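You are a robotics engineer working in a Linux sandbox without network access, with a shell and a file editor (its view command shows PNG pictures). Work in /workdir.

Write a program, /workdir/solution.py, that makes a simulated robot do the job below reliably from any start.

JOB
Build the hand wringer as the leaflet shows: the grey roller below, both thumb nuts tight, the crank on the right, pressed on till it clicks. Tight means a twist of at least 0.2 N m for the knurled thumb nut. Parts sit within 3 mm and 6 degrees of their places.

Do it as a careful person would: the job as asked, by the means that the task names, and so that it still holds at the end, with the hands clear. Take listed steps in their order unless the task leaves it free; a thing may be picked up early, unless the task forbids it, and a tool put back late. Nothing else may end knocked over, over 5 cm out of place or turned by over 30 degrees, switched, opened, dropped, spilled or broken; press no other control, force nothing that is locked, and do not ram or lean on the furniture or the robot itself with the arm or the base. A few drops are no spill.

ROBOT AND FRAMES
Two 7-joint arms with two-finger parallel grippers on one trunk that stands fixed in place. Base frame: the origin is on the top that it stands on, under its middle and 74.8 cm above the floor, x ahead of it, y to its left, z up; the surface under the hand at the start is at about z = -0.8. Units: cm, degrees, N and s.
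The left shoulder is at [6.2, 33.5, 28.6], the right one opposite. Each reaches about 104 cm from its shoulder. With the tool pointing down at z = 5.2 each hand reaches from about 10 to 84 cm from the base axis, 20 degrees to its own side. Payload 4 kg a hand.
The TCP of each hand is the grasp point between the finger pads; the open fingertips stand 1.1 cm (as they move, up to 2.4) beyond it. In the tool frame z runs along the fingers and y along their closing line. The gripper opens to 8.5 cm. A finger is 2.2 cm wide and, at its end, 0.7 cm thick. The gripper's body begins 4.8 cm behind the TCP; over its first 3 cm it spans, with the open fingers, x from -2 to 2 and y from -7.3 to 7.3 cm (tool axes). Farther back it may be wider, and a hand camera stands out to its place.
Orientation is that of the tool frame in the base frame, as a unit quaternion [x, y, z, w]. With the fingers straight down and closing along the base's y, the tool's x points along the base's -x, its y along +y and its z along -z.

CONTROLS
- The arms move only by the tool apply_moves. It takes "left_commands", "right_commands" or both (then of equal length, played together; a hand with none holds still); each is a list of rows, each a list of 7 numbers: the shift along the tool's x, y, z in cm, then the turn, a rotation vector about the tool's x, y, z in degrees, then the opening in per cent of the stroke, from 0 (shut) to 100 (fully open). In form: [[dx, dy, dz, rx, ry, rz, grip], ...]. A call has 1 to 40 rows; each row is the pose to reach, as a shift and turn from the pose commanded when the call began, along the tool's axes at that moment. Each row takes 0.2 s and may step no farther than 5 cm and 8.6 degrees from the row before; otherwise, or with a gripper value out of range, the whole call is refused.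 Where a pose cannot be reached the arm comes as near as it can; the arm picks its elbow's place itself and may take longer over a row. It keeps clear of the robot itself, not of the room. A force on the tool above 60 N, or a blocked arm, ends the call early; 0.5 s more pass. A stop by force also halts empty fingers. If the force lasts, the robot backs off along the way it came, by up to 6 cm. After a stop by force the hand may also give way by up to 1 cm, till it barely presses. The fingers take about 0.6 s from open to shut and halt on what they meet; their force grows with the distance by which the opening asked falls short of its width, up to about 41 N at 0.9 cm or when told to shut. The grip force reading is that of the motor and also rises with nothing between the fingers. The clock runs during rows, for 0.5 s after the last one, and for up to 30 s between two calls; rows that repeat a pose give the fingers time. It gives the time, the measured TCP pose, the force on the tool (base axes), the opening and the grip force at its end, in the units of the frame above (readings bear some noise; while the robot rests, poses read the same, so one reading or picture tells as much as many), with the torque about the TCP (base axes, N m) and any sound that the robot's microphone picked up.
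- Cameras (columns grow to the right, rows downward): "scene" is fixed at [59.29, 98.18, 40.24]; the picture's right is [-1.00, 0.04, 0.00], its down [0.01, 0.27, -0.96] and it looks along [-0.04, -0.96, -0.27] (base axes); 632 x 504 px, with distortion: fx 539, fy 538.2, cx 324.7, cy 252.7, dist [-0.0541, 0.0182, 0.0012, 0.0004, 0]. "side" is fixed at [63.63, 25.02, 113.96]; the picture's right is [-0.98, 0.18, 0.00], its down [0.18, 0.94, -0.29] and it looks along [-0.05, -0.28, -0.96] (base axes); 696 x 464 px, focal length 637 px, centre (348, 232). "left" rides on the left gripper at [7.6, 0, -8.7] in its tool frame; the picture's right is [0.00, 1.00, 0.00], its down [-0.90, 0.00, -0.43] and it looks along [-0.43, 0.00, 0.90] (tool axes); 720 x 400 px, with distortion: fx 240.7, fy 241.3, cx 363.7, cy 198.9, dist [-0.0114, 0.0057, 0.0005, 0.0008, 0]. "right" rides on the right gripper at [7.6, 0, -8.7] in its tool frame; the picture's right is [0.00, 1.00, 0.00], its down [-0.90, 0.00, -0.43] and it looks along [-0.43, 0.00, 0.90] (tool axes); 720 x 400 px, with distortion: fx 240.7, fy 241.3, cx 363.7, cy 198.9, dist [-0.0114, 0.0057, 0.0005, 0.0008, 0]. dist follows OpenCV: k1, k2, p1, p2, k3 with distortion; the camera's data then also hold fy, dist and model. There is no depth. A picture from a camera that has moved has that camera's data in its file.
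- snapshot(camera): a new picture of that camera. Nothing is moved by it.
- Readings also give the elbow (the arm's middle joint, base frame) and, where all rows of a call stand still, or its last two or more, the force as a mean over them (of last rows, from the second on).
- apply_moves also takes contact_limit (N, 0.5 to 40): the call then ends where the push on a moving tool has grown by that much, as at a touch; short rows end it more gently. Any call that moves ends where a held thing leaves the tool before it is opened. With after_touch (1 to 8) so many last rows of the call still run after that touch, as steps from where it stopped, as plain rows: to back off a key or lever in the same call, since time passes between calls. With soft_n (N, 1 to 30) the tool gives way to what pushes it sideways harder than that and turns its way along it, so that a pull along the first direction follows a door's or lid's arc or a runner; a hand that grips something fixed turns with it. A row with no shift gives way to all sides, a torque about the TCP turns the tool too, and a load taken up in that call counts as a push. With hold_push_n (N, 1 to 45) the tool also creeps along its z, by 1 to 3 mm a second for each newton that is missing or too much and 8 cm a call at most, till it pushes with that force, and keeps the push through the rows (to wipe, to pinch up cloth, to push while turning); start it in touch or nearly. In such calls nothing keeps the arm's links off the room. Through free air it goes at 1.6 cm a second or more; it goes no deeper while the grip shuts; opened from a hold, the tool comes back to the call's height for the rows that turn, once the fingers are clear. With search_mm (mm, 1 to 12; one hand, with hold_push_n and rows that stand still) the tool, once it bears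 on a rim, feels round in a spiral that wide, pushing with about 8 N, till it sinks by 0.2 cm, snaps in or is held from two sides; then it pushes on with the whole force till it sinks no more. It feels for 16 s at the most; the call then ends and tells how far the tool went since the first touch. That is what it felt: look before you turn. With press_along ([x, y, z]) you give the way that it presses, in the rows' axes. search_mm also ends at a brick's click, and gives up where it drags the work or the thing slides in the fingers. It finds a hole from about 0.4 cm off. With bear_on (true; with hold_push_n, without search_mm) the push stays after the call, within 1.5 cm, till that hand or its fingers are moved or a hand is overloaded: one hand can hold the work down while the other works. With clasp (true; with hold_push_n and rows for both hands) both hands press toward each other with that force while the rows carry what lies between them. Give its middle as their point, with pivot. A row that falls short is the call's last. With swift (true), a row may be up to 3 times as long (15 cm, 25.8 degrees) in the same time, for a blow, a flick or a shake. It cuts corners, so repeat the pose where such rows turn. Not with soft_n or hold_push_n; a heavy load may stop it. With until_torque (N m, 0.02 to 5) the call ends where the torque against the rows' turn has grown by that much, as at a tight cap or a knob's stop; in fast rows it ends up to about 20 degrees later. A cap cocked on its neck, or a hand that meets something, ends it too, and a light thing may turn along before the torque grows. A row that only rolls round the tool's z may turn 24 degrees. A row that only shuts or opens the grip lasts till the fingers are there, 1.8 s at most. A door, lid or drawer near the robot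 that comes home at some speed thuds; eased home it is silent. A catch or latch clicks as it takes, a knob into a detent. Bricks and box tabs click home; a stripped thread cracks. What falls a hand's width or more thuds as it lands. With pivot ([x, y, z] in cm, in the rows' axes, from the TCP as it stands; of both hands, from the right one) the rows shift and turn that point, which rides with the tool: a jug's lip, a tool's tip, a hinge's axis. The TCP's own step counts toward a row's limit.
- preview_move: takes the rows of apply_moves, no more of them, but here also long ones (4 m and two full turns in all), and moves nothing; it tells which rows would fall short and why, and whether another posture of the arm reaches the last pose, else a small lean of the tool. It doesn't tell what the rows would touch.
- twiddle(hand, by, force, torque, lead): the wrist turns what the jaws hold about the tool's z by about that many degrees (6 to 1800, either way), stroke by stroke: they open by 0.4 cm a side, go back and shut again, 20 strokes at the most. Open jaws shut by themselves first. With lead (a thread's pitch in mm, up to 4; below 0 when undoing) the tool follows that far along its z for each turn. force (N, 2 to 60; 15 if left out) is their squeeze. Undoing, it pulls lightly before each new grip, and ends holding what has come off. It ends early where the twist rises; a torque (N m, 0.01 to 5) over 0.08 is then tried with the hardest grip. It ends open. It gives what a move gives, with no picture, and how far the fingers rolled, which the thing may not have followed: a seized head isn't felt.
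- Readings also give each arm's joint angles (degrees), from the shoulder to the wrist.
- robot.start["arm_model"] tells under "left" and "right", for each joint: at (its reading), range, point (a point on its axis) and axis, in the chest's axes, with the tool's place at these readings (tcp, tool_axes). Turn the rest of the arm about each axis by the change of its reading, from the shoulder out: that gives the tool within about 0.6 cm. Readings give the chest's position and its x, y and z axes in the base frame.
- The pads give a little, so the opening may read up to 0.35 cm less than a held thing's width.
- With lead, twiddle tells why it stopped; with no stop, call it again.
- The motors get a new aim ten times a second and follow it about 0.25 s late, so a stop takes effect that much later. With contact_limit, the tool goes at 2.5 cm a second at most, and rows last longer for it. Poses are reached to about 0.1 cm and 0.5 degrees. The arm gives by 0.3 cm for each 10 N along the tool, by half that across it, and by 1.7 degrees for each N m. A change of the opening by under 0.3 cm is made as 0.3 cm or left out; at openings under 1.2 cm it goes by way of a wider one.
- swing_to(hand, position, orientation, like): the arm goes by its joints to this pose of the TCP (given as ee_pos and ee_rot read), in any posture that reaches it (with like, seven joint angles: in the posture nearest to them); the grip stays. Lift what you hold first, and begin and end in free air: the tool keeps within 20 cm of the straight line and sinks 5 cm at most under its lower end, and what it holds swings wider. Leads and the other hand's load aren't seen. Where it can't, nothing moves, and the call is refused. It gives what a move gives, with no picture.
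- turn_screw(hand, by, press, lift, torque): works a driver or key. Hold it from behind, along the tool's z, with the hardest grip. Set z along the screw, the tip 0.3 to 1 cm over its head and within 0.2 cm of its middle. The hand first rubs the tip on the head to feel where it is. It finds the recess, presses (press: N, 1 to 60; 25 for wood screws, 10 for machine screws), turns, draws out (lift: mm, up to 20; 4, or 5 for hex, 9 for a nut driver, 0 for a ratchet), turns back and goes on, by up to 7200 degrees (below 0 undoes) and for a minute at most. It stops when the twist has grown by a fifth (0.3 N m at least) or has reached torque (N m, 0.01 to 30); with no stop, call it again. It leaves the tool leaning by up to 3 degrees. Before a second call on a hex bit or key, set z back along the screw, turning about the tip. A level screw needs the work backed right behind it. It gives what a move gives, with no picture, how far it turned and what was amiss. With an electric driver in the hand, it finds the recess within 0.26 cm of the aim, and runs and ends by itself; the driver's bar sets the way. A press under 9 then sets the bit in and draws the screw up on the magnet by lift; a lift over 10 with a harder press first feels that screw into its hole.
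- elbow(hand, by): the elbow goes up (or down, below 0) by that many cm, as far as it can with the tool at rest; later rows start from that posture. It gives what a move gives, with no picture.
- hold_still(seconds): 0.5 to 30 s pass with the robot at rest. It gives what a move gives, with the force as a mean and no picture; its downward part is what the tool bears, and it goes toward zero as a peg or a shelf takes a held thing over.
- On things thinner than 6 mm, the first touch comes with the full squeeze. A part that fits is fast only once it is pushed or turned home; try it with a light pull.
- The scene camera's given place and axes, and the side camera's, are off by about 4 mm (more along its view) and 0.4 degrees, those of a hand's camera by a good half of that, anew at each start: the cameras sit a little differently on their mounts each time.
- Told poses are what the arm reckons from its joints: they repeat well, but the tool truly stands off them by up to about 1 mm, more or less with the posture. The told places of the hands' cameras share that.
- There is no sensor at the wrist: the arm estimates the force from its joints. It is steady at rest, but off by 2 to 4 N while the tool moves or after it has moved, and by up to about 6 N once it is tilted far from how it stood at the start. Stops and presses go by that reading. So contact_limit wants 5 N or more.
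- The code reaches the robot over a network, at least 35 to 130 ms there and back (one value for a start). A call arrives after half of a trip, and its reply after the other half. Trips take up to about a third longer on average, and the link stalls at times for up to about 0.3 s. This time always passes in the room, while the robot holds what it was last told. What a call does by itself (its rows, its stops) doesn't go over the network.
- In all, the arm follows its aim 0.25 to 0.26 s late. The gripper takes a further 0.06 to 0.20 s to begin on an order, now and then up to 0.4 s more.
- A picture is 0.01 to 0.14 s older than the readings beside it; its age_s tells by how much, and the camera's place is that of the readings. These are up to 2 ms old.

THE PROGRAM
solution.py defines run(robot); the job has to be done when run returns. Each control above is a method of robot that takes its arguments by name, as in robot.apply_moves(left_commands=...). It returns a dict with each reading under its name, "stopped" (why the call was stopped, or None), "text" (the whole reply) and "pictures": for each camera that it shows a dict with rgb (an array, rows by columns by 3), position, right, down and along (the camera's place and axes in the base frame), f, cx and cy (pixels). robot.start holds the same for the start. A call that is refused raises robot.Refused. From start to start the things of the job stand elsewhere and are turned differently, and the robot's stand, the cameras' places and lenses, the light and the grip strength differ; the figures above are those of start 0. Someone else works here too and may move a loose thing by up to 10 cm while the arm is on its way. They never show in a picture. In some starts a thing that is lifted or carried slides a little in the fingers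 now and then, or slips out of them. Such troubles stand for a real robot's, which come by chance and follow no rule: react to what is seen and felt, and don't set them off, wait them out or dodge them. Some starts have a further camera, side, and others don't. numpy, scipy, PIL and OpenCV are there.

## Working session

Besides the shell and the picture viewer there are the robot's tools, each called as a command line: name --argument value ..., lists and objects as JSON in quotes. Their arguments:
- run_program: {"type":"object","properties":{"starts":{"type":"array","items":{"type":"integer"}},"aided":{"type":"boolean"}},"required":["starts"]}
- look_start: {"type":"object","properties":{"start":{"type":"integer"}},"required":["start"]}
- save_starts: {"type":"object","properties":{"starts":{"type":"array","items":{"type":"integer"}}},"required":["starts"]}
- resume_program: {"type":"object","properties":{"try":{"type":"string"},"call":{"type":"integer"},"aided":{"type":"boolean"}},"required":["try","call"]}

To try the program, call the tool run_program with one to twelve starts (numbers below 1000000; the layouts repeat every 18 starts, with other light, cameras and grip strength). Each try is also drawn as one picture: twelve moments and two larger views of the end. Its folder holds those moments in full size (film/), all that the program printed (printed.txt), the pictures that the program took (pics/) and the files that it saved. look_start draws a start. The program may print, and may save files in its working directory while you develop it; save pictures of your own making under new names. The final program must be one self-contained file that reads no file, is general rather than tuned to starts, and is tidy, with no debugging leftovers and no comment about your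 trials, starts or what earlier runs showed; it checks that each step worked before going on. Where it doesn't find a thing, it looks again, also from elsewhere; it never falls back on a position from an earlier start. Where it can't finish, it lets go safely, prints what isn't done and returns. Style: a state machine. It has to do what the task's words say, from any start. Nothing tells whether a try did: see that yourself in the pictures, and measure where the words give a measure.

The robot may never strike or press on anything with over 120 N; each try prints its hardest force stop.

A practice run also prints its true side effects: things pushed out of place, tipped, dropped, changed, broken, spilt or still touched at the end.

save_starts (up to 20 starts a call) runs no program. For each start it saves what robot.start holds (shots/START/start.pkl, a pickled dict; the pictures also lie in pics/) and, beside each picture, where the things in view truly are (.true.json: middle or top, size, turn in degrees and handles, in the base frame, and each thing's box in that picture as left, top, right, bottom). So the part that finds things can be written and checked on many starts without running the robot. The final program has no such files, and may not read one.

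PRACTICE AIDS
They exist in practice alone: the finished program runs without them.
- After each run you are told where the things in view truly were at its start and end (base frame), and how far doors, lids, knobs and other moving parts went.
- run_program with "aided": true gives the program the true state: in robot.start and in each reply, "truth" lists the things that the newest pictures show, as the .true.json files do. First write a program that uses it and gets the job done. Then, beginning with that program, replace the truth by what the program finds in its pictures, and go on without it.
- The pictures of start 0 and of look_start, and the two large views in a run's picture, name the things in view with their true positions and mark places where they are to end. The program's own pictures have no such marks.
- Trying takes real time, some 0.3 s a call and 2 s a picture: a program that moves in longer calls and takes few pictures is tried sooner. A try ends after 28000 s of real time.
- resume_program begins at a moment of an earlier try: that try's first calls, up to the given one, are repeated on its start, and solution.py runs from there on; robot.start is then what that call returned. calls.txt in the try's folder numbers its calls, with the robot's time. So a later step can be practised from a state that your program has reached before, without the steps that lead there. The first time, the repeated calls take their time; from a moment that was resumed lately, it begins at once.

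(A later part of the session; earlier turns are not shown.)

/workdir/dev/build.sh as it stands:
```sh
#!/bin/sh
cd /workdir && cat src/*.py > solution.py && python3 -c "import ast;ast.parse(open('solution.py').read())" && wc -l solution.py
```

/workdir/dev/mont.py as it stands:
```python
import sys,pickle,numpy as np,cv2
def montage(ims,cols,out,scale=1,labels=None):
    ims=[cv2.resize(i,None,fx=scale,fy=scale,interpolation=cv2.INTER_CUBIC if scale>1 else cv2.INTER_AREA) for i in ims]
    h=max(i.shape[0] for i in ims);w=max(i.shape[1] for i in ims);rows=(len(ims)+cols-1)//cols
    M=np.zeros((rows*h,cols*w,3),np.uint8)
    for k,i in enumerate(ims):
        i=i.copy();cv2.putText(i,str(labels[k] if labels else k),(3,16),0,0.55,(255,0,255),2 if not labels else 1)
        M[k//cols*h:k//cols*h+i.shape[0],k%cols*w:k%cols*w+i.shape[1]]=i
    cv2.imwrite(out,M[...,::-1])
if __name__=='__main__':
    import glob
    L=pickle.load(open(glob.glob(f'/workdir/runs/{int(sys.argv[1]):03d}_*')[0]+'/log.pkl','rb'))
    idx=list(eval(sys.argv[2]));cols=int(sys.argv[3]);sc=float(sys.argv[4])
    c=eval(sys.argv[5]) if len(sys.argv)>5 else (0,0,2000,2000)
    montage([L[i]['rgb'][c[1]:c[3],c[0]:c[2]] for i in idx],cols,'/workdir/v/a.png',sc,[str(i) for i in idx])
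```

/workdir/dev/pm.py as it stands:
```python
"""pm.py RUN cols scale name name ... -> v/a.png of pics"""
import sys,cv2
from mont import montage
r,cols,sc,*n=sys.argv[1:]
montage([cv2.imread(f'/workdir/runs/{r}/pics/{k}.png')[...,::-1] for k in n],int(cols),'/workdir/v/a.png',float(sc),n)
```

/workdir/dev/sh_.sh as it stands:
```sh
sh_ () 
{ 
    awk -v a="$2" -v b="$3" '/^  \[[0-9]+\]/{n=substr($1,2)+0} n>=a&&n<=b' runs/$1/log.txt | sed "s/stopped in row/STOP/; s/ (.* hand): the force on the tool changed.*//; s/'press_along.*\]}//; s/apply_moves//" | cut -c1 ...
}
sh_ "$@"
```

```bash
cd /workdir; ls runs/050_start234/pics | tr '\n' ' ' | cut -c1-1800; echo; bash dev/sh_.sh 051_start234 83 195 | grep "#\|=="
```

```text
000_left.json 000_left.png 000_right.json 000_right.png 000_scene.json 000_scene.png 000_side.json 000_side.png 004_left.json 004_left.png 006_left.json 006_left.png 009_left.json 009_left.png 011_left.json 011_left.png 015_right.json 015_right.png 018_right.json 018_right.png 020_right.json 020_right.png 023_right.json 023_right.png 026_right.json 026_right.png 029_right.json 029_right.png 032_right.json 032_right.png 038_right.json 038_right.png 041_right.json 041_right.png 046_right.json 046_right.png 049_right.json 049_right.png 052_right.json 052_right.png 054_right.json 054_right.png 060_right.json 060_right.png 063_right.json 063_right.png 068_right.json 068_right.png 070_right.json 070_right.png 073_right.json 073_right.png 075_right.json 075_right.png 082_right.json 082_right.png 084_right.json 084_right.png 089_right.json 089_right.png 093_left.json 093_left.png 098_left.json 098_left.png 101_left.json 101_left.png 105_left.json 105_left.png 109_right.json 109_right.png 115_right.json 115_right.png 117_right.json 117_right.png 121_right.json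 121_right.png 124_right.json 124_right.png 129_right.json 129_right.png 134_right.json 134_right.png 136_right.json 136_right.png 142_right.json 142_right.png 144_right.json 144_right.png 148_right.json 148_right.png 151_right.json 151_right.png 156_right.json 156_right.png 159_right.json 159_right.png 163_right.json 163_right.png 167_right.json 167_right.png 172_right.json 172_right.png 174_right.json 174_right.png 179_right.json 179_right.png 181_right.json 181_right.png 186_right.json 186_right.png 189_right.json 189_right.png 193_right.json 193_right.png 195_right.json 195_right.png 201_right.json 201_right.png 204_right.json 204_right.png 212_right.json 212_right.png 214_right.json 214_right.png 217_right.json 217_rig

== left pressure block: right cost 2.6 fitting True lean 0>0 w2.3
      #87  right {'contact_limit': 8.0} F[-0.1, 0.3, -0.5] M[-0.01, -0.04, 0.12] o4.32 p[31.18, 19.28, 4.94] 
      #92  right {'contact_limit': 8.0} F[-0.9, 0.0, -0.6] M[0.0, -0.14, 0.13] o2.28 p[51.24, -12.82, 18.41] 
      #94  right {'contact_limit': 8.0} F[-0.4, 0.2, 1.2] M[-0.02, 0.07, 0.06] o2.28 p[51.14, -12.92, 13.55] STOP 24
== right pressure block: right cost 10.8 fitting False lean 17>15 w3.4
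      #100  right {'contact_limit': 8.0} F[0.6, -1.5, 0.0] M[0.15, 0.12, 0.04] o5.43 p[57.92, -14.63, 5.02] 
      #105  right {'contact_limit': 5} F[-1.5, 0.7, 0.0] M[-0.09, -0.11, 0.13] o3.39 p[54.43, -28.11, 4.99] STOP 10
== right pressure block: right cost 1.2 fitting True lean 0>0 w2.3
      #111  right {'contact_limit': 8.0} F[0.5, -0.2, 1.4] M[0.09, -0.02, -0.01] o4.23 p[54.91, -28.28, 4.93] 
      #116  right {'contact_limit': 8.0} F[0.1, 1.2, -1.1] M[-0.3, -0.06, 0.2] o2.28 p[37.95, 0.66, 18.39] 
      #118  right {'contact_limit': 8.0} F[0.1, -0.6, 0.8] M[0.11, 0.13, 0.12] o2.28 p[38.02, 0.66, 16.74] STOP 12
      #119  right {'hold_push_n': 8.0, 'search_mm': 4,  F[-0.8, 0.3, 0.1] M[-0.13, 0.03, 0.18] o2.28 p[37.91, 0.61, 13.45] the right tool went since the first touch: [-0.04, -0.02, -3.16] | 
      #120  right {'contact_limit': 8.0} F[-1.0, 0.3, 0.4] M[-0.17, -0.16, 0.13] o2.28 p[37.91, 0.62, 13.45] STOP 6
== left spring: right cost 1.0 fitting True lean 4>0 w1.9
      #126  right {'contact_limit': 8.0} F[0.6, 0.3, -0.9] M[-0.07, 0.13, 0.1] o3.93 p[22.6, 0.96, 3.5] 
      #131  right {'contact_limit': 8.0} F[0.6, 0.2, -0.1] M[-0.11, -0.01, 0.21] o1.89 p[51.16, -12.89, 17.74] 
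      #133  right {'contact_limit': 8.0} F[-0.7, -0.2, 1.3] M[0.03, -0.18, 0.07] o1.89 p[51.12, -12.93, 15.29] STOP 20
== right spring: right cost 9.7 fitting False lean 0>0 w1.9
== right spring: right cost 9.7 fitting False lean 1>0 w1.9
      #141  right {'contact_limit': 8.0} F[0.3, 0.9, 1.0] M[-0.21, 0.0, 0.14] o3.87 p[14.29, 9.72, 3.59] 
      #146  right {'contact_limit': 5} F[-0.5, -0.4, -1.6] M[0.04, -0.04, 0.28] o1.89 p[54.8, -28.17, 3.71] 
== right spring: right cost 0.8 fitting True lean 0>0 w1.9
      #152  right {'contact_limit': 8.0} F[0.2, 0.9, 0.3] M[-0.21, 0.09, 0.17] o3.87 p[54.76, -27.9, 3.51] 
      #157  right {'contact_limit': 8.0} F[-0.4, 0.5, -0.6] M[-0.04, -0.07, 0.14] o1.89 p[37.9, 0.7, 17.72] 
      #159  right {'contact_limit': 8.0} F[-1.1, 0.2, 2.0] M[0.02, -0.11, 0.17] o1.89 p[37.91, 0.67, 15.25] STOP 20
== top bar: right cost 0.9 fitting True lean 15>15 w1.6
      #165  right {'contact_limit': 8.0} F[-0.3, -0.6, 2.1] M[0.1, -0.22, 0.22] o3.63 p[64.92, -36.62, 4.1] 
      #170  right {'contact_limit': 8.0} F[0.0, 1.2, -1.6] M[-0.21, 0.12, 0.12] o1.59 p[44.28, -5.67, 20.03] 
      #172  right {'contact_limit': 8.0} F[-0.1, 0.9, -0.8] M[-0.2, 0.02, 0.12] o1.59 p[44.27, -5.8, 18.14] STOP 18
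== left thumb nut: right cost 2.1 fitting True lean 0>0 w2.58
      #178  right {'contact_limit': 8.0} F[-0.7, -0.7, -0.2] M[0.08, -0.08, 0.1] o4.65 p[63.36, -0.31, 3.46] 
      #183 elbow right {'by': 20} F[-0.2, -0.3, -0.7] M[-0.03, -0.11, 0.07] o2.61 p[49.75, -14.36, 21.22] right hand out of reach, approached as far as the arm can: row 1
      #184  right {'contact_limit': 8.0} F[0.8, -0.1, 0.0] M[0.02, 0.12, 0.25] o2.61 p[49.78, -14.41, 19.48] 
      #186  right {'contact_limit': 8.0} F[-0.5, 0.2, 0.2] M[-0.07, -0.08, 0.21] o2.61 p[49.82, -14.35, 18.89] STOP 10
      #187  right {'hold_push_n': 8.0, 'search_mm': 2,  F[0.2, 0.1, 7.0] M[0.09, -0.15, 0.03] o2.61 p[49.82, -14.34, 18.87] the right tool went since the first touch: [0.0, 0.01, -0.02]
```

```bash
cd /workdir; cat > solution.py <<'E'
def run(robot):
    print([l for l in robot.start["text"].split("\n") if not l.startswith(("left_","chest"))])
E
cd dev; python3 pm.py 050_start234 4 0.66 172_right 174_right 179_right 181_right 186_right 189_right 193_right 195_right 201_right 204_right 212_right 214_right
```

```text
(no output)
```

View /workdir/v/a.png

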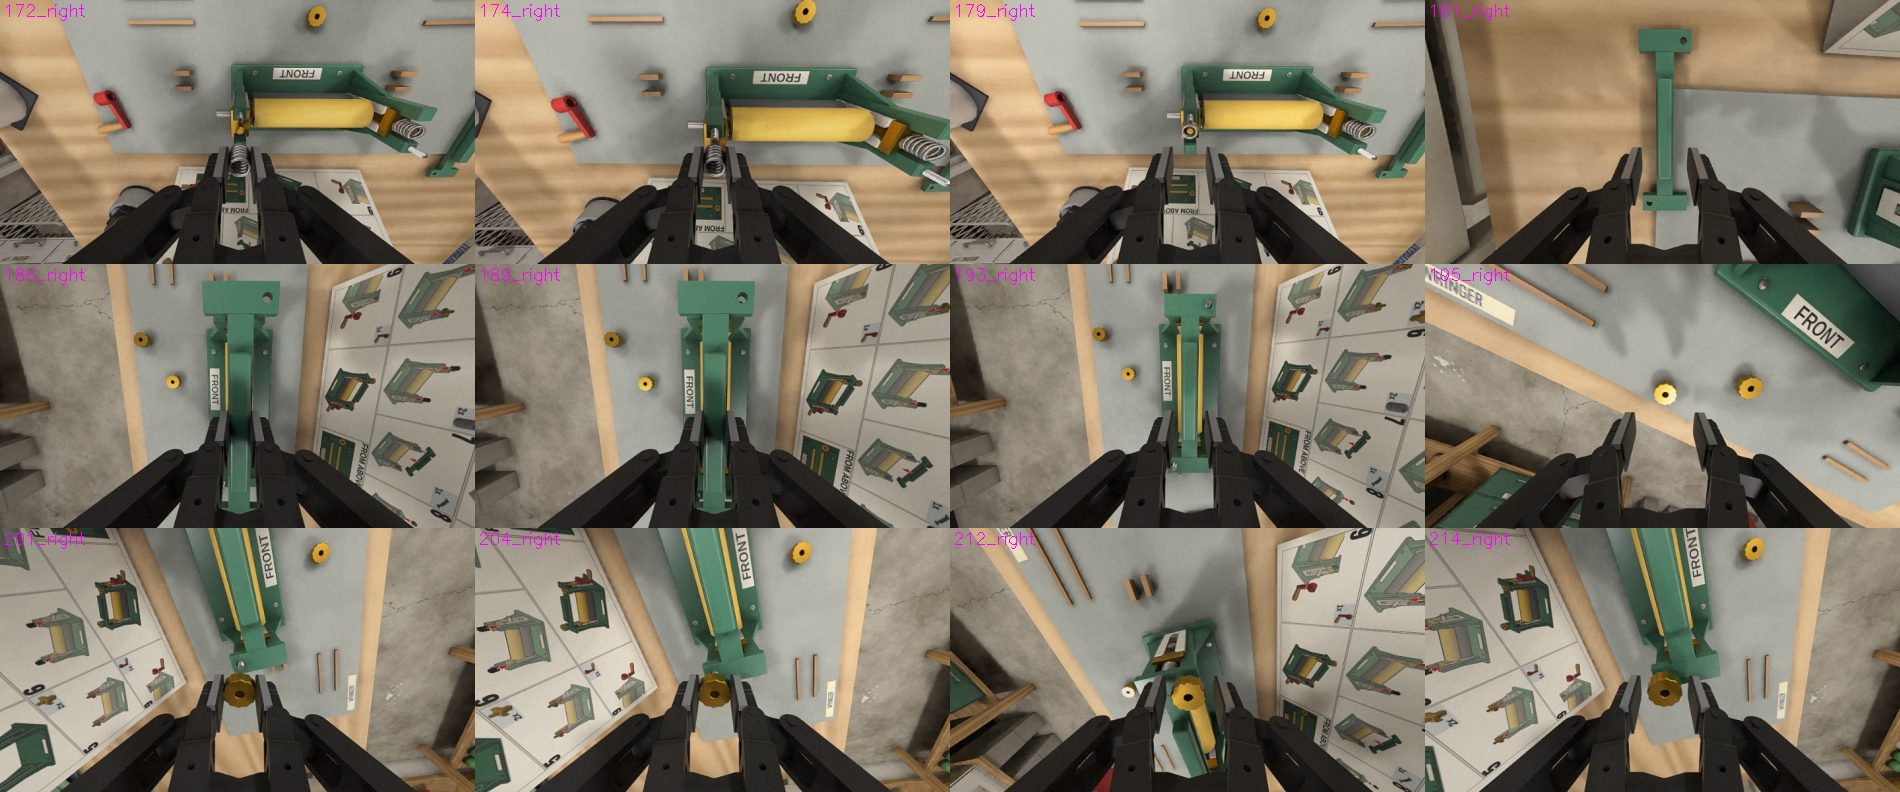

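resume_program --try "050_start234" --call 158

```text
start 234: the program ran to its end; ended at 391 s after 0 calls; force stops 1, the hardest at 60 N; side effects: pb bar is still touched; picture: runs/058_start234/film.png
truly, at the start (base frame, cm): bearing liner middle [77.8, -11.6, 4.6], turned 74.0 degrees; pressure block middle [57.4, -14.6, 3.1], turned -14.0 degrees; wringer spring middle [22.5, 1.0, 1.6], turned -93.0 degrees; bearing liner middle [64.3, -25.2, 4.6], turned 89.0 degrees; pressure block middle [31.1, 19.3, 3.0], turned 50.0 degrees; wringer spring middle [14.5, 9.9, 1.6], turned -19.0 degrees; grey roller middle [70.5, -13.4, 2.5], turned 44.0 degrees; yellow roller middle [38.3, 19.4, 2.5], turned 44.0 degrees; top bar middle [64.8, -37.0, 1.7], turned -133.0 degrees; knurled thumb nut middle [63.3, -0.2, 1.4], turned 41.0 degrees; knurled thumb nut middle [54.4, 1.5, 1.4], turned 152.0 degrees; wringer crank middle [18.5, 16.9, 1.6], turned -123.0 degrees; hand wringer leaflet middle [24.2, -22.3, 12.9], turned 133.0 degrees; wringer frame middle [44.5, -6.1, 8.4], turned 134.0 degrees; wringer board middle [47.3, -3.3, 1.1], turned 134.0 degrees
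truly, at the end (base frame, cm): bearing liner middle [37.9, 0.7, 6.8], turned 135.0 degrees; pressure block middle [37.9, 0.7, 11.6], turned 135.0 degrees; wringer spring middle [51.3, -12.8, 13.4], turned -32.0 degrees; bearing liner middle [51.3, -12.8, 6.8], turned -45.0 degrees; pressure block middle [51.3, -12.8, 11.6], turned -45.0 degrees; wringer spring middle [37.9, 0.8, 13.4], turned -131.0 degrees; grey roller middle [44.7, -6.0, 4.5], turned -135.0 degrees; yellow roller middle [43.8, -5.3, 8.5], turned 45.0 degrees; top bar middle [44.6, -6.1, 15.8], turned -46.0 degrees; knurled thumb nut middle [63.3, -0.2, 1.4], turned 41.0 degrees; knurled thumb nut middle [54.4, 1.5, 1.4], turned 152.0 degrees; wringer crank middle [18.5, 16.9, 1.6], turned -123.0 degrees; wringer frame middle [44.6, -6.0, 8.4], turned 135.0 degrees; wringer board middle [47.3, -3.3, 1.1], turned 134.0 degrees; hand wringer leaflet middle [24.2, -22.3, 12.9], turned 133.0 degrees
['time: 391.2', 'right_ee_pos: [44.31, -5.86, 18.02]', 'right_ee_rot: [0.914, -0.384, 0.122, 0.048]', 'right_force: [1.2, 0.4, -1.5]', 'right_torque: [-0.03, 0.11, 0.15]', 'right_opening: 1.59', 'right_grip_force: 43.7', 'right_joint angles: [42.9, 28.7, -3.1, 95.4, 19.9, 57.5, -102.2]', 'right_elbow: [21.09, -19.59, 65.5]', "right joints allow a turn about the tool's z of: [150.0, -310.0]", 'stops so far: 1, the hardest at 60 N', 'stopped in row 19 (right hand): the force on the tool passed its limit at 60 N (the readings are from after the stop); the commanded pose is now the measured one']
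```

```bash
cd /workdir; sh dev/build.sh; cat src/55_plan.py src/58_scout.py; grep -n -B3 -A3 "no clear way" runs/051_start234/log.txt | cut -c1-150
```

```text
2218 solution.py


# ---------------------------------------------------------------- choosing grasps

# A way to pinch a part: axes whose y is the closing line, how wide it is there, where, how far the fingertips reach
# past that point, how unwelcome that pinch is, and whether the part can be fitted with it.
Pinch = namedtuple("Pinch", "axes width centre overlap cost fitting")
ALONG_X, ALONG_Y, ALONG_Z = turn("z", 90), np.eye(4), turn("x", 90)
ASKEW = lying("x", -20, 20)
ROLLER_PINCHES = [Pinch(ALONG_Y, 4.0, (x, 0, 0), 0.9, abs(x) / 4, True) for x in (-3.5, -2, 0, 2, 3.5)]
PINCHES = {
    "liner": [Pinch(ALONG_X, 2.3, (0, 0, 6.9), 0.8, 0, True),
              *(Pinch(ALONG_X, 2.3, (0, 0, z), 0.8, 0.2, False) for z in (1.3, 4.1)),
              *(Pinch(ALONG_Y, 3.4, (0, 0, z), 0.2, 1, False) for z in (1.3, 6.9)),
              Pinch(ALONG_Y, 3.4, (0, 0, 4.1), 0.3, 0.5, False),
              *(Pinch(axes @ skew, width + 0.3, (0, 0, 4.1), 0.0, 5, False)
                for axes, width in ((ALONG_X, 2.3), (ALONG_Y, 3.4)) for skew in lying("z", -15, 15))],
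    "block": [Pinch(ALONG_X, 2.3, (0, 0, 2.48), 0.5, 0, True), Pinch(ALONG_Y, 3.4, (0, 0, 2.48), 0.4, 0.5, False),
              *(Pinch(axes, 0.95, (0, 0, 4.4), 0.5, 1.5, False) for axes in lying("z", 0, 45, 90, 135)),
              Pinch(ALONG_Z, 5.0, (0, 0, 2.5), 0.3, 2, False)],
    "spring": [Pinch(ALONG_X, 1.9, (0, 0, 1.3), 0.7, 0, True), Pinch(ALONG_X, 1.9, (0, 0, 1.1), 0.0, 1, False),
               Pinch(ALONG_Z, 2.2, (0, 0, 1.1), 0.0, 2, False)],
    "nut": [Pinch(ALONG_X, 2.58, (0, 0, 1.15), 0.65, 0, True), Pinch(ALONG_X, 2.58, (0, 0, 1.2), 0.3, 1, False),
            Pinch(ALONG_X, 2.58, (0, 0, 1.1), 0.0, 3, False), Pinch(ALONG_X, 1.45, (0, 0, 0.3), 0.1, 4, False)],
    "bar": [*(Pinch(ALONG_Y, 1.6, (x, 0, 1.7), overlap, abs(x) / 8 + cost, True)
              for x in (-2.5, 0, 2.5) for overlap, cost in ((0.7, 0), (0.2, 1))),
            *(Pinch(skew, 2.1, (0, 0, 1.8), 0.3, 4, False) for skew in ASKEW),
            Pinch(ALONG_Y, 2.0, (0, 0, 0.4), 0.5, 1, False), Pinch(ALONG_Z, 2.32, (0, 0, 1.16), 0.6, 1, False),
            *(Pinch(ALONG_X, 2.2, (POST_X, y, 0.39), 0.3, 4, False) for y in (-2.3, 2.3))],
    "grey roller": ROLLER_PINCHES,
    "yellow roller": ROLLER_PINCHES,
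    "crank": [Pinch(ALONG_Z, 2.36, (2.15, 0, 0), 0.65, 0, True), Pinch(ALONG_Z, 2.36, (1.9, 0, 0), 0.2, 1, True),
              *(Pinch(ALONG_Z @ skew, 2.36, (2.15, 0, 0), 0.3, 2, True) for skew in ASKEW),
              *(Pinch(axes, 2.36, (2.15, 0, 0), 0.65, 1.5, False) for axes in lying("x", -45, -22, 22, 45)),
              Pinch(ALONG_Y, 2.36, (1.4, 0, 0), 0.5, 0, True), Pinch(ALONG_X, 0.78, (0.39, 0, -3.0), 0.4, 1, False)],
}
# How a part may be put down between two grasps; from some of these it tips on by itself.
PARKING_RESTS = {"liner": lying("x", 0, 90) + lying("y", 90), "block": lying("x", 0, 58) + lying("y", 90),
                 "spring": lying("x", 0, 90), "nut": lying("x", 0, 46, 105, 180), "bar": lying("x", 0, 40, 70, 142),
                 "crank": RESTS["crank"][0] + lying("y", -90)}
FINGER_PLAY, STROKE = 0.8, 180

Grasp = namedtuple("Grasp", "tool pinch")
Transfer = namedtuple("Transfer", "cost hand thing grasp start goal fitting")


@functools.cache
def grasps(kind):
    """All tool poses, in a part's axes, in which only the finger pads meet it."""
    itself, found = Obstacles([Thing(kind, np.eye(4))]), []
    for pinch, flip, angle in itertools.product(PINCHES[kind], (0, 180), range(-180, 180, 15)):
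        tool = (shift(*pinch.centre) @ pinch.axes @ turn("z", flip) @ DOWN @ turn("y", angle)
                @ shift(z=pinch.overlap - fingertip(pinch.width)))
        way_in = [tool @ shift(z=-back) for back in range(4)]
        if itself.tool_clearance(way_in, hand_spheres(pinch.width + 0.5)).min() > 0.12:
            found.append(Grasp(tool, pinch))
    return found


def twins(kind, step=15):
    """Turns that leave a part looking the same."""
    about_z = [turn("z", angle) for angle in range(0, 360, step if kind in ROUND else 180)]
    if kind == "spring":
        return about_z + [shift(z=2.2) @ turn("x", 180) @ twin for twin in about_z]
    if kind.endswith("roller"):
        return [twin @ roll for twin in about_z[:1 + (kind == "grey roller")] for roll in lying("x", 0, -12, 12)]
    return about_z[:1] if kind == "crank" else about_z


class Planner:
    """Finds the hand and grasp that take a part to its seat, by way of a place on the board where that is needed."""

    REGRASP, STAND_OFF, BACK_OFF, DRAG = 6.0, 6.0, 2.5, 5.0

    def __init__(self, scene, arms):
        self.scene, self.arms = scene, arms
        self.failures = []

    def plan_any(self, things, seat):
        return min((self.plan(thing, seat) for thing in things), key=lambda transfer: transfer.cost)

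    def plan(self, thing, seat, held=None):
        """The next transfer of a thing toward its seat; held is the transfer under way, if it is in the fingers."""
        ways = grasps(thing.kind) + ([held.grasp] if held else [])
        picking, starts = self._costs(thing, ways, [thing.pose])
        if held:
            picking[:] = np.inf
            picking[0, -1, HANDS.index(held.hand)] = 0
        fitting, goals = self._costs(thing, ways, self.scene.frame.pose @ seated_poses(seat), seat)
        direct = self._cheapest(thing, ways, picking + fitting, starts, inverse(self.scene.frame.pose) @ goals, True)
        if direct.cost < picking.min() + fitting.min() + self.REGRASP:
            return direct
        parking, parks = self._costs(thing, ways, self._parks(thing))
        extra = self.REGRASP * (2 if thing.kind.endswith("roller") else 1)
        onward = fitting.min(axis=0)
        for _ in range(2):
            from_park = parking + (parking + onward).min(axis=(1, 2), keepdims=True) + extra
            onward = np.minimum(onward, from_park.min(axis=0))
        return min(direct, self._cheapest(thing, ways, picking + from_park, starts, parks, False), key=lambda t: t.cost)

    def turning(self, crank, angle):
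        """The transfer that turns the crank by its hub through an angle, or through a good part of it."""
        ways = [grasp for grasp in grasps("crank") if grasp.pinch.centre[2] == 0]
        sways = np.linspace(0, angle, int(abs(angle) / 5) + 2)
        costs, places = self._costs(crank, ways, crank.pose @ lying("x", *sways))
        remaining = np.abs(angle - sways)[1:, None, None]
        costs = np.maximum.accumulate(costs)[1:] + remaining / 5 + 2 * (remaining > 0)
        if np.isinf(costs.min()):
            raise Setback("no hand can turn it")
        return self._cheapest(crank, ways, costs, places, inverse(self.scene.frame.pose) @ places[1:], True)

    def laying(self, hand, load):
        """The tool pose that lays a load lowest on a roomy spot of the board, however it sits in the fingers."""
        spheres, tools, heights = np.vstack([load, hand_spheres(self.arms.opening(hand) + FINGER_PLAY)]), [], []
        for spot, yaw, tilt in itertools.product(self._roomy_spots(np.zeros((1, 4))), range(0, 360, 30), range(-45, 46, 5)):
            tool = turn("z", yaw) @ DOWN @ turn("y", tilt) @ shift(*-load[:, :3].mean(axis=0))
            heights.append((spheres[:, 3] - carry(tool, spheres[:, :3])[:, 2]).max())
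            tools.append(spot @ shift(z=heights[-1]) @ tool)
        gaps = Obstacles(self.scene.things()).tool_clearance(tools, spheres)
        return tools[np.argmin(3 * np.array(heights) - 3 * gaps + self.strain(hand, np.array(tools)))]

    def dragging(self, thing):
        """The hand, and its first and last pose, whose shut fingertips best draw a thing out into the open."""
        scene, body = self.scene, thing.shape.spheres(shift(z=0.7) @ thing.pose)
        around, middle = Obstacles(scene.things(thing), scene.ground() + scene.unexplored()), body[:, :3].mean(axis=0)
        ways = self.DRAG * np.array(lying("z", *range(0, 360, 15)))[:, :3, 0]
        gaps = np.array([around.tool_clearance([shift(*(share * way)) for way in ways], body, 6)
                         for share in np.linspace(0, 1, 9)])
        off_board = (np.abs(carry(inverse(scene.board.pose), middle + ways)[:, :2]) - BOARD_HALF + 4).max(axis=1)
        headroom = around.tool_clearance([shift(*(middle + way)) for way in ways], np.array([[0, 0, 5.0, 0]]), 15)
        way = ways[np.argmax(headroom + 20 * (gaps.min(axis=0) - gaps[0]) - 3 * np.maximum(off_board, 0))]
        inner = carry(thing.pose, thing.shape.inner)
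        x, y, z = inner[np.linalg.norm(inner - inner.mean(axis=0), axis=1).argmin()]
        top = carry(thing.pose, thing.shape.points)
        top = top[np.linalg.norm(top[:, :2] - (x, y), axis=1) < 1.2, 2].max(initial=z)
        poses = lattice(np.arange(0, 360, 15), np.arange(-50, 51, 10), (-0.8, 0, 0.8))
        tools = np.array([shift(x, y, top) @ turn("z", yaw) @ DOWN @ turn("y", tilt) @ shift(aside, 0, -fingertip(0))
                          for yaw, tilt, aside in poses])
        path = [shift(*offset) @ tools for offset in (2 * UP, 0 * UP, way)]
        tight = self._tightness(np.min([around.tool_clearance(p, hand_spheres(0), 1) for p in path], axis=0), 0.0, 1)
        costs = tight + (poses[:, 1] / 25) ** 2 + np.abs(poses[:, 2])
        costs = np.array([costs + np.max([self.strain(hand, p) for p in path], axis=0) for hand in HANDS])
        if np.isinf(costs.min()):
            raise Setback("no hand can take it as it lies")
        hand, index = np.unravel_index(costs.argmin(), costs.shape)
        return HANDS[hand], tools[index], shift(*way) @ tools[index]

    @staticmethod
    def _cheapest(thing, ways, costs, starts, goals, fitting):
        place, way, hand = np.unravel_index(costs.argmin(), costs.shape)
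        return Transfer(costs.min(), HANDS[hand], thing, ways[way], starts[0, way, hand], goals[place, way, hand], fitting)

    def _roomy_spots(self, spheres, without=None):
        """In each patch of the board, the spot that leaves these spheres and a hand over them the most room."""
        cells = lattice(np.arange(-31, 32, 2), np.arange(-10, 13, 2), (0,))
        spots, patches = self.scene.board.pose @ [shift(*cell) for cell in cells], cells[:, :2] // 16 @ (2, 1)
        around = Obstacles(self.scene.things(without))
        room = around.tool_clearance(spots, spheres, 6)
        usable = (room > 1) & (np.abs(cells[:, None, :2] + spheres[:, :2]) < BOARD_HALF).all(axis=(1, 2))
        room += around.tool_clearance(spots, np.array([[0, 0, 9.0, 0]]), 12) / 2 - np.abs(cells[:, 0]) / 20
        return [spots[np.where(usable & (patches == patch), room, -np.inf).argmax()] for patch in set(patches[usable])]

    def _parks(self, thing):
        """Poses in which the thing could rest at roomy spots of the board."""
        return [spot @ place for rest in PARKING_RESTS.get(thing.kind, [np.eye(4)])
                for place in lying("z", *range(0, 360, 30)) @ resting(thing.kind, rest, np.zeros(1))[0]
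                for spot in self._roomy_spots(thing.shape.spheres(place), thing)]

    def _costs(self, thing, ways, places, seat=None):
        """The cost of holding the thing by (place, grasp, hand), and the twin pose of the place that goes with it."""
        scene, poses = self.scene, np.array(places)[:, None] @ twins(thing.kind, 15 if len(places) == 1 else 180)
        tools = poses[:, :, None] @ [grasp.tool for grasp in ways]
        raised, rolled, steep = np.moveaxis(np.degrees(np.arcsin(np.clip(tools[..., 2, :3], -1, 1))), -1, 0)
        slant = 90 + steep
        costs = np.where(slant < 63, (slant / 35) ** 2 + np.abs(rolled) / 12, np.inf) + [g.pinch.cost for g in ways]
        things, ground = Obstacles(scene.things(thing), scene.unexplored()), Obstacles(boxes=scene.ground())
        if seat:
            long = thing.shape.radius > 8
            costs += np.abs(raised - 22 * long) / (15 if long else 60)
            costs[..., [not grasp.pinch.fitting for grasp in ways]] = np.inf
            costs[(slant > 1) & (seat.kind == "nut")] = np.inf
            costs += (seat.kind == "crank") * (1 - poses[..., 2, 2, None]) ** 3
            away = scene.frame.pose[:3, :3] @ way_out(seat) * hover_distance(seat)
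        else:
            away = 3 * UP
        widths = np.array([grasp.pinch.width for grasp in ways])
        for width in set(widths):
            chosen = np.isfinite(costs) & (widths == width)
            spheres = hand_spheres(width + FINGER_PLAY)
            spheres[spheres[:, 2] < -9, 3] += 1.5 if seat and seat.kind == "crank" else 0.6
            costs[chosen] += self._tightness(ground.tool_clearance(tools[chosen], spheres, 0.6), 0.18, 0.6)
            chosen &= np.isfinite(costs)
            path = [shift(*(share * away)) @ tools[chosen] for share in np.linspace(0, 1, 8 if seat else 1)]
            path += [tools[chosen] @ shift(z=-back) for back in (2, 4, self.STAND_OFF)]
            costs[chosen] += self._tightness(np.min([things.tool_clearance(p, spheres, 1) for p in path], axis=0), 0.1, 1)
        chosen, both = np.isfinite(costs), np.stack([costs, costs], axis=-1)
        path = (shift(*away) @ tools[chosen], tools[chosen] @ shift(z=-self.STAND_OFF))
        for index, hand in enumerate(HANDS):
            kinematics = self.arms.kinematics[hand]
            both[chosen, index] += np.max([self.strain(hand, tools[chosen]), *map(kinematics.strain, path)], axis=0)
            if seat and seat.kind == "nut":
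                wrist = kinematics.signs[6] * kinematics.postures(tools[chosen], (0,))[0][:, 0, 6]
                both[chosen, index] += np.abs(wrist + STROKE / 2) / 20
            if seat and seat.kind == "crank":
                pressing = kinematics.postures(scene.frame.pose @ shift(15, 0, 9) @ DOWN)[0][0, 0]
                both[..., index] += self.backstop(other(hand), self.arms.body(hand, pressing))[0]
        return both.min(axis=1), poses[np.arange(len(poses))[:, None, None], both.argmin(axis=1)]

    @staticmethod
    def _tightness(gaps, least, ample):
        return np.where(gaps >= least, 2 * (ample - gaps) / (ample - least), np.inf)

    def strain(self, hand, tools):
        """How hard tool poses are to reach past the tall things and the other arm; those that failed count more."""
        kinematics, idle = self.arms.kinematics[hand], other(hand)
        costs = kinematics.strain(tools)
        within = np.isfinite(costs)
        centres, radii = kinematics.spheres(kinematics.postures(tools[within], (0,))[0][:, 0], NO_SPHERES)
        resting_arm = [(shift(x, y, 60), (7, 7, 25)) for x, y, _ in (self.arms.kinematics[idle].shoulder, AT_REST[idle][:3, 3])]
        tall = Obstacles([thing for thing in self.scene.things() if thing.shape.high[2] > 15], resting_arm)
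        across = -centres[:, -1, 1] * np.sign(kinematics.shoulder[1])
        costs[within] += self._tightness(tall.clearance(centres, radii, 5), 0.8, 5) + np.maximum(across, 0) / 20
        for failed in (tool for failed_hand, tool in self.failures if failed_hand == hand):
            alike = (tools[:, :3, :3] * failed[:3, :3]).sum(axis=(1, 2)) > 1 + 2 * np.cos(np.radians(20))
            costs += 5 * (alike & (np.linalg.norm(tools[:, :3, 3] - failed[:3, 3], axis=1) < 3))
        return costs

    def backstop(self, hand, other_arm):
        """The cost and pose with which a hand's shut fingers best stand against the left end of the crank's shaft."""
        frame, kinematics, spheres = self.scene.frame.pose, self.arms.kinematics[hand], hand_spheres(0)
        tools = frame @ [shift(-10.9, 0, 7.9) @ turn("x", sway) @ turn("y", -tilt) @ DOWN @ shift(0.8, 0, -fingertip(0))
                         @ turn("z", roll) for sway, tilt, roll
                         in lattice(np.arange(-75, 76, 15), np.arange(10, 71, 10), np.arange(0, 360, 90))]
        around = Obstacles(self.scene.things(), self.scene.ground() + self.scene.unexplored())
        between = Obstacles(spheres=other_arm).clearance(
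            *kinematics.spheres(kinematics.postures(tools, (0,))[0][:, 0], spheres), 6)
        costs = (np.maximum(self.strain(hand, tools), self.strain(hand, shift(*(-self.BACK_OFF * frame[:3, 0])) @ tools))
                 + self._tightness(between, 1.5, 6) + np.abs(tools[:, :3, 2] @ frame[:3, 1])
                 + self._tightness(around.tool_clearance(tools, spheres[spheres[:, 2] < -1.5]), 0.25, 3))
        return costs.min(), tools[costs.argmin()]


# ---------------------------------------------------------------- getting about and looking round

class Scout:
    """Takes one arm at a time through the scene, with the other out of the way, and picks places to look from."""

    def __init__(self, scene, arms, planner):
        self.scene, self.arms, self.planner = scene, arms, planner
        self.samples = {hand: arms.view(hand, arms.robot.start["pictures"][hand]) for hand in HANDS}
        self.shunned = Obstacles()

    def shun(self, thing):
        """Keeps the hands off where a part was last believed to be, and off where it may have got to."""
        x, y, _ = carry(inverse(self.scene.board.pose), thing.middle)
        half_sizes = (11, 11, min(2 * thing.shape.radius, TALLEST_PART))
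        self.shunned = Obstacles([thing], [(self.scene.board.pose @ shift(x, y), half_sizes)])

    def obstacles(self, hand):
        return Obstacles(self.scene.things(), self.scene.ground() + self.scene.unexplored(), self.arms.body(other(hand)))

    def go(self, hand, goal, opening=None, load=NO_SPHERES, then=()):
        """Travels to a tool pose; one that cannot be reached is avoided from then on."""
        on_tool = np.vstack([hand_spheres(width) for width in (self.arms.opening(hand), opening) if width is not None])
        try:
            self.arms.travel(hand, goal, (self.obstacles(hand), self.shunned), np.vstack([on_tool, load]), then, opening)
        except Setback:
            self.planner.failures.append((hand, then[0] if then else goal))
            raise

    def rest(self, hand):
        if not self._is_resting(hand):
            self.go(hand, AT_REST[hand])

    def _is_resting(self, hand):
        return apart(self.arms.tool(hand), AT_REST[hand])[0] < 2

    def survey(self):
        """Pictures of the whole board and the table round it."""
        board = self.scene.board.pose
        self.shunned = Obstacles(boxes=[(board, (52, 25, TALLEST_PART))])
        points = carry(board, lattice(np.arange(-50, 45, 4), np.arange(-20, 24, 4), (1,)))
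        tools = [board @ shift(x, y, z) @ turn("z", yaw) @ DOWN @ turn("y", tilt) for x, y, z, yaw, tilt
                 in lattice(np.arange(-40, 41, 10), (-14, -4, 6), (19, 26), np.arange(0, 360, 45), (0, 18))]
        wanted = np.ones(len(points))
        return [view for hand in HANDS for view in self._look_over(hand, np.array(tools), points, wanted, 4, 32)]

    def inspect(self, centre, radius, along=None):
        """Close pictures of what lies round a point, from several sides or roughly along an axis."""
        ring = lathe("z", [(0, radius), (0, radius / 2), (2, 0)], centre, sides=8)
        tools = np.array([shift(*centre) @ turn("z", yaw) @ DOWN @ turn("y", tilt) @ shift(-3, 0, -back) for yaw, tilt, back
                          in lattice(np.arange(0, 360, 20), (-30, -10, 10, 30, 50), radius / 2 + np.array([8, 12, 20]))])
        if along is not None:
            eyes = np.array([carry(tool, self.arms.mounts["left"]) for tool in tools])
            tools = tools[np.abs(unit(eyes - centre) @ along) > 0.55]
        hand = max(HANDS, key=lambda hand: (self.planner.strain(hand, tools) < 2.5).sum()
                   * (1 if self._is_resting(hand) else 1.6))
        return self._look_over(hand, tools, ring, np.ones(len(ring)), 2 if radius < 6 else 4, 22)

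    def _look_over(self, hand, tools, points, wanted, count, near):
        """Takes each picture from where it shows the most of the points that are still wanted."""
        self.rest(other(hand))
        sample, views = self.samples[hand], []
        costs = self.planner.strain(hand, tools) + self.arms.random.uniform(0, 0.5, len(tools))
        usable = costs < 3
        for obstacles in (self.obstacles(hand), self.shunned):
            usable[usable] = obstacles.tool_clearance(tools[usable], hand_spheres(FULL_OPENING)) > 2
        tools, costs = tools[usable], costs[usable]
        postures = self.arms.kinematics[hand].postures(tools)[0][:, 0]
        eyes = np.array([sample.moved_to(tool).pose[:3, 3] for tool in tools])

        def shown(index, things=()):
            sharpness = np.minimum(1, (near / np.linalg.norm(points - eyes[index], axis=1)) ** 2)
            return in_sight(sample.moved_to(tools[index]), points, things) * sharpness

        gains = np.array([shown(index) for index in range(len(tools))])
        for _ in range(min(count + 3, len(tools))):
            effort = 0.02 * costs + np.abs(postures - self.arms.joints(hand)).max(axis=1) / 2500
            leading = np.argsort(effort - gains @ wanted / wanted.sum())[:25]
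            gains[leading] = [shown(index, self.scene.things()) for index in leading]
            index = leading[(effort - gains @ wanted / wanted.sum())[leading].argmin()]
            costs[np.linalg.norm(eyes - eyes[index], axis=1) < 12] += 10
            try:
                self.go(hand, tools[index], FULL_OPENING)
            except Setback as setback:
                print(f"looking from elsewhere: {setback}")
                continue
            wanted *= 1 - 0.6 * gains[index]
            views.append(self.arms.view(hand))
            if len(views) == count:
                break
        if not views:
            raise Setback(f"the {hand} arm found no place to look from")
        return views
571-  [379] choose t=897 cpu=102 
572-== crank: left cost 8.0 fitting True lean 46>47 w2.36
573-  [379] approach t=897 cpu=102 
574:crank: there is no clear way for the left arm
575-  [379] recover t=897 cpu=102 
576-  [379] choose t=897 cpu=102 
577-== crank: left cost 8.0 fitting True lean 46>47 w2.36
578-  [379] approach t=897 cpu=103 
579:crank: there is no clear way for the left arm
580-  [379] recover t=897 cpu=103 
581-  [379] choose t=897 cpu=103 
582-== crank: left cost 12.2 fitting True lean 46>47 w2.36
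583-  [379] approach t=897 cpu=103 
584:crank: there is no clear way for the left arm
585-  [379] recover t=897 cpu=103 
586-  [379] choose t=897 cpu=103 
587-== crank: left cost 12.2 fitting True lean 46>47 w2.36
588-  [379] approach t=897 cpu=104 
589:crank: there is no clear way for the left arm
590-  [379] recover t=897 cpu=104 
591-  [379] choose t=897 cpu=104 
592-== crank: left cost 15.4 fitting True lean 24>43 w2.36
```

```bash
cd /workdir; cat src/10_kin.py; cat dev/st.py
```

```text
# ---------------------------------------------------------------- arm and gripper models

FULL_OPENING = 8.5


def fingertip(opening):
    """How far the fingertips stand beyond the TCP; they swing on parallel links."""
    return np.sqrt(5.75 ** 2 - (3.7 - (FULL_OPENING - opening) / 2) ** 2) - 3.3


def hand_spheres(opening):
    """Spheres (x, y, z, radius) in the tool frame that cover fingers, palm, camera and wrist."""
    half, tip = opening / 2, fingertip(opening)
    crank = np.radians(39 - 46 * opening / FULL_OPENING)
    knuckle = np.array([3.06 + 3.17 * np.cos(crank), -8.4 + 3.17 * np.sin(crank)])
    heel = np.array([half + 2.4, tip - 5.2])
    quarter = [(x, half + radius, tip - back, radius) for x in (0.25, 0.75)
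               for back, radius in ((0.33, 0.36), (0.9, 0.38), (1.5, 0.42), (2.2, 0.48), (3.0, 0.55))]
    quarter += [(0.8, half + 1.0, tip - 4.5, 1.0), (1.1, half / 2 + 1.0, tip - 6.8, 0.9), (1.8, 2.0, -8.6, 2.2)]
    quarter += [(0.6, *(heel + share * (knuckle - heel)), 0.95) for share in (0, 0.33, 0.67, 1)]
    spheres = [(sx * x, sy * y, z, r) for x, y, z, r in quarter for sx in (-1, 1) for sy in (-1, 1)]
    spheres += [(x, y, z, 1.9) for x, z in ((7.2, -10.4), (9.1, -9.5)) for y in (-1.0, 1.0)]
    spheres += [(-4.4, y, z, 1.4) for z in (-9.05, -10.9) for y in (-0.8, 0.8)]
    spheres += [(0, 0, z, 4.7) for z in (-13, -17, -22, -27)]
    spheres += [(5.6, y, -15.8, 2.8) for y in (-3, 0, 3)] + [(4.5, 0, -19, 3.0), (0, 0, -31, 6.0)]
    return np.array(spheres)


class Kinematics:
    """One seven-joint arm: shoulder, elbow and wrist, with the joints' axes along z and y by turns."""

    def __init__(self, model, chest):
        self.limits = np.array(model["range"], float)
        self.points, self.axes = np.zeros((7, 3)), np.zeros((7, 3))
        moved = chest
        for i, (point, axis, at) in enumerate(zip(model["point"], model["axis"], model["at"])):
            self.points[i], self.axes[i] = carry(moved, point), moved[:3, :3] @ unit(axis)
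            back = nudge([0, 0, 0, *(unit(axis) * np.radians(-at))])
            moved = moved @ shift(*point) @ back @ inverse(shift(*point))
        self.home = moved @ pose(Rotation.from_matrix(np.array(model["tool_axes"]).T).as_matrix(), model["tcp"])
        self.skews = np.cross(np.eye(3), self.axes[:, None, :])
        self.signs = np.sign(self.axes.sum(axis=1))
        self.shoulder = np.array([*self.points[0, :2], self.points[1, 2]])
        self.upper, self.fore, self.hand = np.diff([*self.points[[1, 3, 5], 2], self.home[2, 3]])

    def forward(self, joints):
        """Tool poses, and the joints' points and axes, for rows of joint angles."""
        angles = np.radians(np.atleast_2d(joints))[:, :, None, None]
        links = np.zeros((len(angles), 7, 4, 4))
        links[..., :3, :3] = np.eye(3) + np.sin(angles) * self.skews + (1 - np.cos(angles)) * (self.skews @ self.skews)
        links[..., :3, 3] = self.points - (links[..., :3, :3] @ self.points[..., None])[..., 0]
        links[..., 3, 3] = 1
        for i in range(1, 7):
            links[:, i] = links[:, i - 1] @ links[:, i]
        points = (links[..., :3, :3] @ self.points[..., None])[..., 0] + links[..., :3, 3]
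        return links[:, 6] @ self.home, points, (links[..., :3, :3] @ self.axes[..., None])[..., 0]

    def slack(self, joints):
        """Degrees left to the nearest joint end; a nearly straight elbow counts as an end."""
        room = np.minimum(joints - self.limits[:, 0], self.limits[:, 1] - joints).min(axis=-1)
        return np.minimum(room, (joints[..., 3] - 12) / 1.5)

    def postures(self, tools, swivels=(0, -25, 25, -50, 50)):
        """Near-exact joint angles (tool, posture, joint) and each posture's awkwardness."""
        tools = np.reshape(tools, (-1, 4, 4))
        reach = tools[:, :3, 3] - self.hand * tools[:, :3, 2] - self.shoulder
        length = np.minimum(np.linalg.norm(reach, axis=1), self.upper + self.fore - 1e-3)[:, None, None]
        along = unit(reach)[:, None]
        side = unit(np.cross([0, 0, 1], along))
        swivel = np.radians(swivels)[None, :, None]
        out = np.cos(swivel) * np.cross(along, side) + np.sin(swivel) * side
        cosine = np.clip((length ** 2 + self.upper ** 2 - self.fore ** 2) / (2 * length * self.upper), -1, 1)
        upper = cosine * along + np.sqrt(1 - cosine ** 2) * out
        fore = unit(length * along - self.upper * upper)
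        hinge = np.cross(out, along)
        bend = np.arccos(np.clip((upper * fore).sum(-1, keepdims=True), -1, 1))
        upper_axes, fore_axes = (np.stack([np.cross(hinge, z), hinge, z], axis=-1) for z in (upper, fore))
        wrist_axes = np.swapaxes(fore_axes, -1, -2) @ (tools[:, :3, :3] @ self.home[:3, :3].T)[:, None]
        found, awkward = [], []
        for shoulder_way, wrist_way in itertools.product((1, -1), repeat=2):
            found.append(np.concatenate([self._zyz(upper_axes, shoulder_way), bend,
                                         self._zyz(wrist_axes, wrist_way)], axis=-1))
            rolled = np.degrees(np.abs(found[-1][..., [2, 4]]))
            awkward.append(np.abs(swivels) / 25 + np.maximum(rolled - 90, 0).sum(-1) / 20)
        return np.degrees(np.concatenate(found, axis=1)) * self.signs, np.concatenate(awkward, axis=1)

    @staticmethod
    def _zyz(axes, way):
        return np.stack([np.arctan2(way * axes[..., 1, 2], way * axes[..., 0, 2]),
                         way * np.arccos(np.clip(axes[..., 2, 2], -1, 1)),
                         np.arctan2(way * axes[..., 2, 1], -way * axes[..., 2, 0])], axis=-1)

    def strain(self, tools):
        """A cost for each tool pose: near 0 where it is easily reached, infinite where it is not."""
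        joints, awkward = self.postures(tools)
        slack = self.slack(joints)
        return np.where(slack > 3, awkward + np.maximum(15 - slack, 0) / 4, np.inf).min(axis=1)

    def follow(self, joints, tools):
        """The postures that the arm takes along a row of tool poses, or None where it would fall short."""
        joints, taken = np.array(joints, float), []
        for tool in tools:
            for _ in range(10):
                (now,), (points,), (axes,) = self.forward(joints)
                twist = tool[:3, :3] @ now[:3, :3].T
                error = np.r_[(tool[:3, 3] - now[:3, 3]) / 100, (twist - twist.T)[[2, 0, 1], [1, 2, 0]] / 2]
                if np.abs(error).max() < 1e-3:
                    break
                jacobian = np.vstack([np.cross(axes, now[:3, 3] - points).T / 100, axes.T])
                step = np.degrees(jacobian.T @ np.linalg.solve(jacobian @ jacobian.T + 1e-5 * np.eye(6), error))
                joints = joints + step * min(1.0, 8 / np.abs(step).max())
            else:
                return None
            taken.append(joints)
        taken = np.array(taken)
        return taken if (self.slack(taken) > min(0.5, self.slack(taken[0]) - 0.1)).all() else None

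    def spheres(self, joints, on_tool):
        """Centres (posture, sphere, xyz) and radii of spheres over the links and what rides on the tool."""
        tools, points, _ = self.forward(joints)
        links = [points[:, a] + share * (points[:, b] - points[:, a])
                 for a, b in ((1, 3), (3, 5)) for share in (0.2, 0.4, 0.6, 0.8, 1.0)][1:]
        centres = on_tool[:, :3] @ np.swapaxes(tools[:, :3, :3], 1, 2) + tools[:, None, :3, 3]
        return np.concatenate([centres, np.stack(links, axis=1)], axis=1), np.r_[on_tool[:, 3], [5.5] * len(links)]


class Obstacles:
    """Things, boxes (a pose and half sizes) and spheres that a moving arm has to keep clear of."""

    def __init__(self, things=(), boxes=(), spheres=()):
        self.boxes = [(inverse(t.pose @ shift(*t.shape.middle)), t.shape.high - t.shape.middle, 0.0, t.shape)
                      for t in things]
        self.boxes += [(inverse(place), np.asarray(half, float), 0.0, None) for place, half in boxes]
        self.boxes += [(shift(-x, -y, -z), np.zeros(3), radius, None) for x, y, z, radius in spheres]

    def clearance(self, centres, radii, enough=3.0):
        """The least gap, up to enough, for each set of spheres."""
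        least = np.full(len(centres), float(enough))
        middles = centres.mean(axis=1)
        spread = (np.linalg.norm(centres - middles[:, None], axis=-1) + radii).max(axis=1)
        for into, half, rounding, shape in self.boxes:
            near = np.flatnonzero(self._gap(carry(into, middles), half) - rounding - spread < least)
            if len(near):
                local, sizes = carry(into, centres[near].reshape(-1, 3)), np.tile(radii, len(near)) + rounding
                gaps = self._gap(local, half) - sizes
                close = gaps < enough
                if shape is not None and close.any():
                    gaps[close] = shape.distances(local[close] + shape.middle) - sizes[close]
                least[near] = np.minimum(least[near], gaps.reshape(len(near), -1).min(axis=1))
        return least

    def tool_clearance(self, tools, spheres, enough=3.0):
        tools = np.reshape(tools, (-1, 4, 4))
        return np.concatenate([
            self.clearance(spheres[:, :3] @ np.swapaxes(batch[:, :3, :3], 1, 2) + batch[:, None, :3, 3], spheres[:, 3], enough)
            for batch in np.array_split(tools, len(tools) // 400 + 1)])

    @staticmethod
    def _gap(points, half):
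        x, y, z = (np.abs(points) - half).T
        outside = np.sqrt(np.maximum(x, 0) ** 2 + np.maximum(y, 0) ** 2 + np.maximum(z, 0) ** 2)
        return outside + np.minimum(np.maximum(np.maximum(x, y), z), 0)

from data import *
def builder(path):
    d=pickle.load(open(glob.glob('/workdir/runs/'+path)[0],'rb'));B=Builder(FakeRobot(d['start']))
    B.arms.reading=d['reading'];B.arms.asked,B.arms.corrections,B.arms.gains=d['arms'];B.scene.__dict__.update(d['scene']);B.__dict__.update(d['b']);N={s.name:s for s in SEATS};B.seat=N[B.seat.name];B.scene.fitted={N[s.name]:p for s,p in B.scene.fitted.items()}
    pass
    return B
import json
def views_at(run,B,first,last):
    d=glob.glob('/workdir/runs/'+run)[0];calls=[int(l.split()[0]) for l in open(d+'/calls.txt') if 'snapshot' in l]
    fs=sorted((f for f in glob.glob(d+'/pics/*.png') if '/000_' not in f),key=lambda f:int(f.split('/')[-1].split('_')[0]));assert len(fs)==len(calls),(len(fs),len(calls));out=[]
    for n,f in zip(calls,fs):
        if first<=n<=last:
            j=json.load(open(f[:-4]+'.json'));j['rgb']=cv2.imread(f)[...,::-1].copy();h=f.split('_')[-1][:-4]
            st=B.arms.robot.start;p0=st['pictures'][h];cam=lambda p:pose(np.array([p['right'],p['down'],p['along']]).T,p['position'])
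            j={**p0,**j};v=View(h,j,B.arms.corrections[h],B.arms.gains[h]);v.mask_gripper(cam(j)@inverse(cam(p0))@rtool(st,h),8.5);v.n=n;out.append(v)
    return out
```

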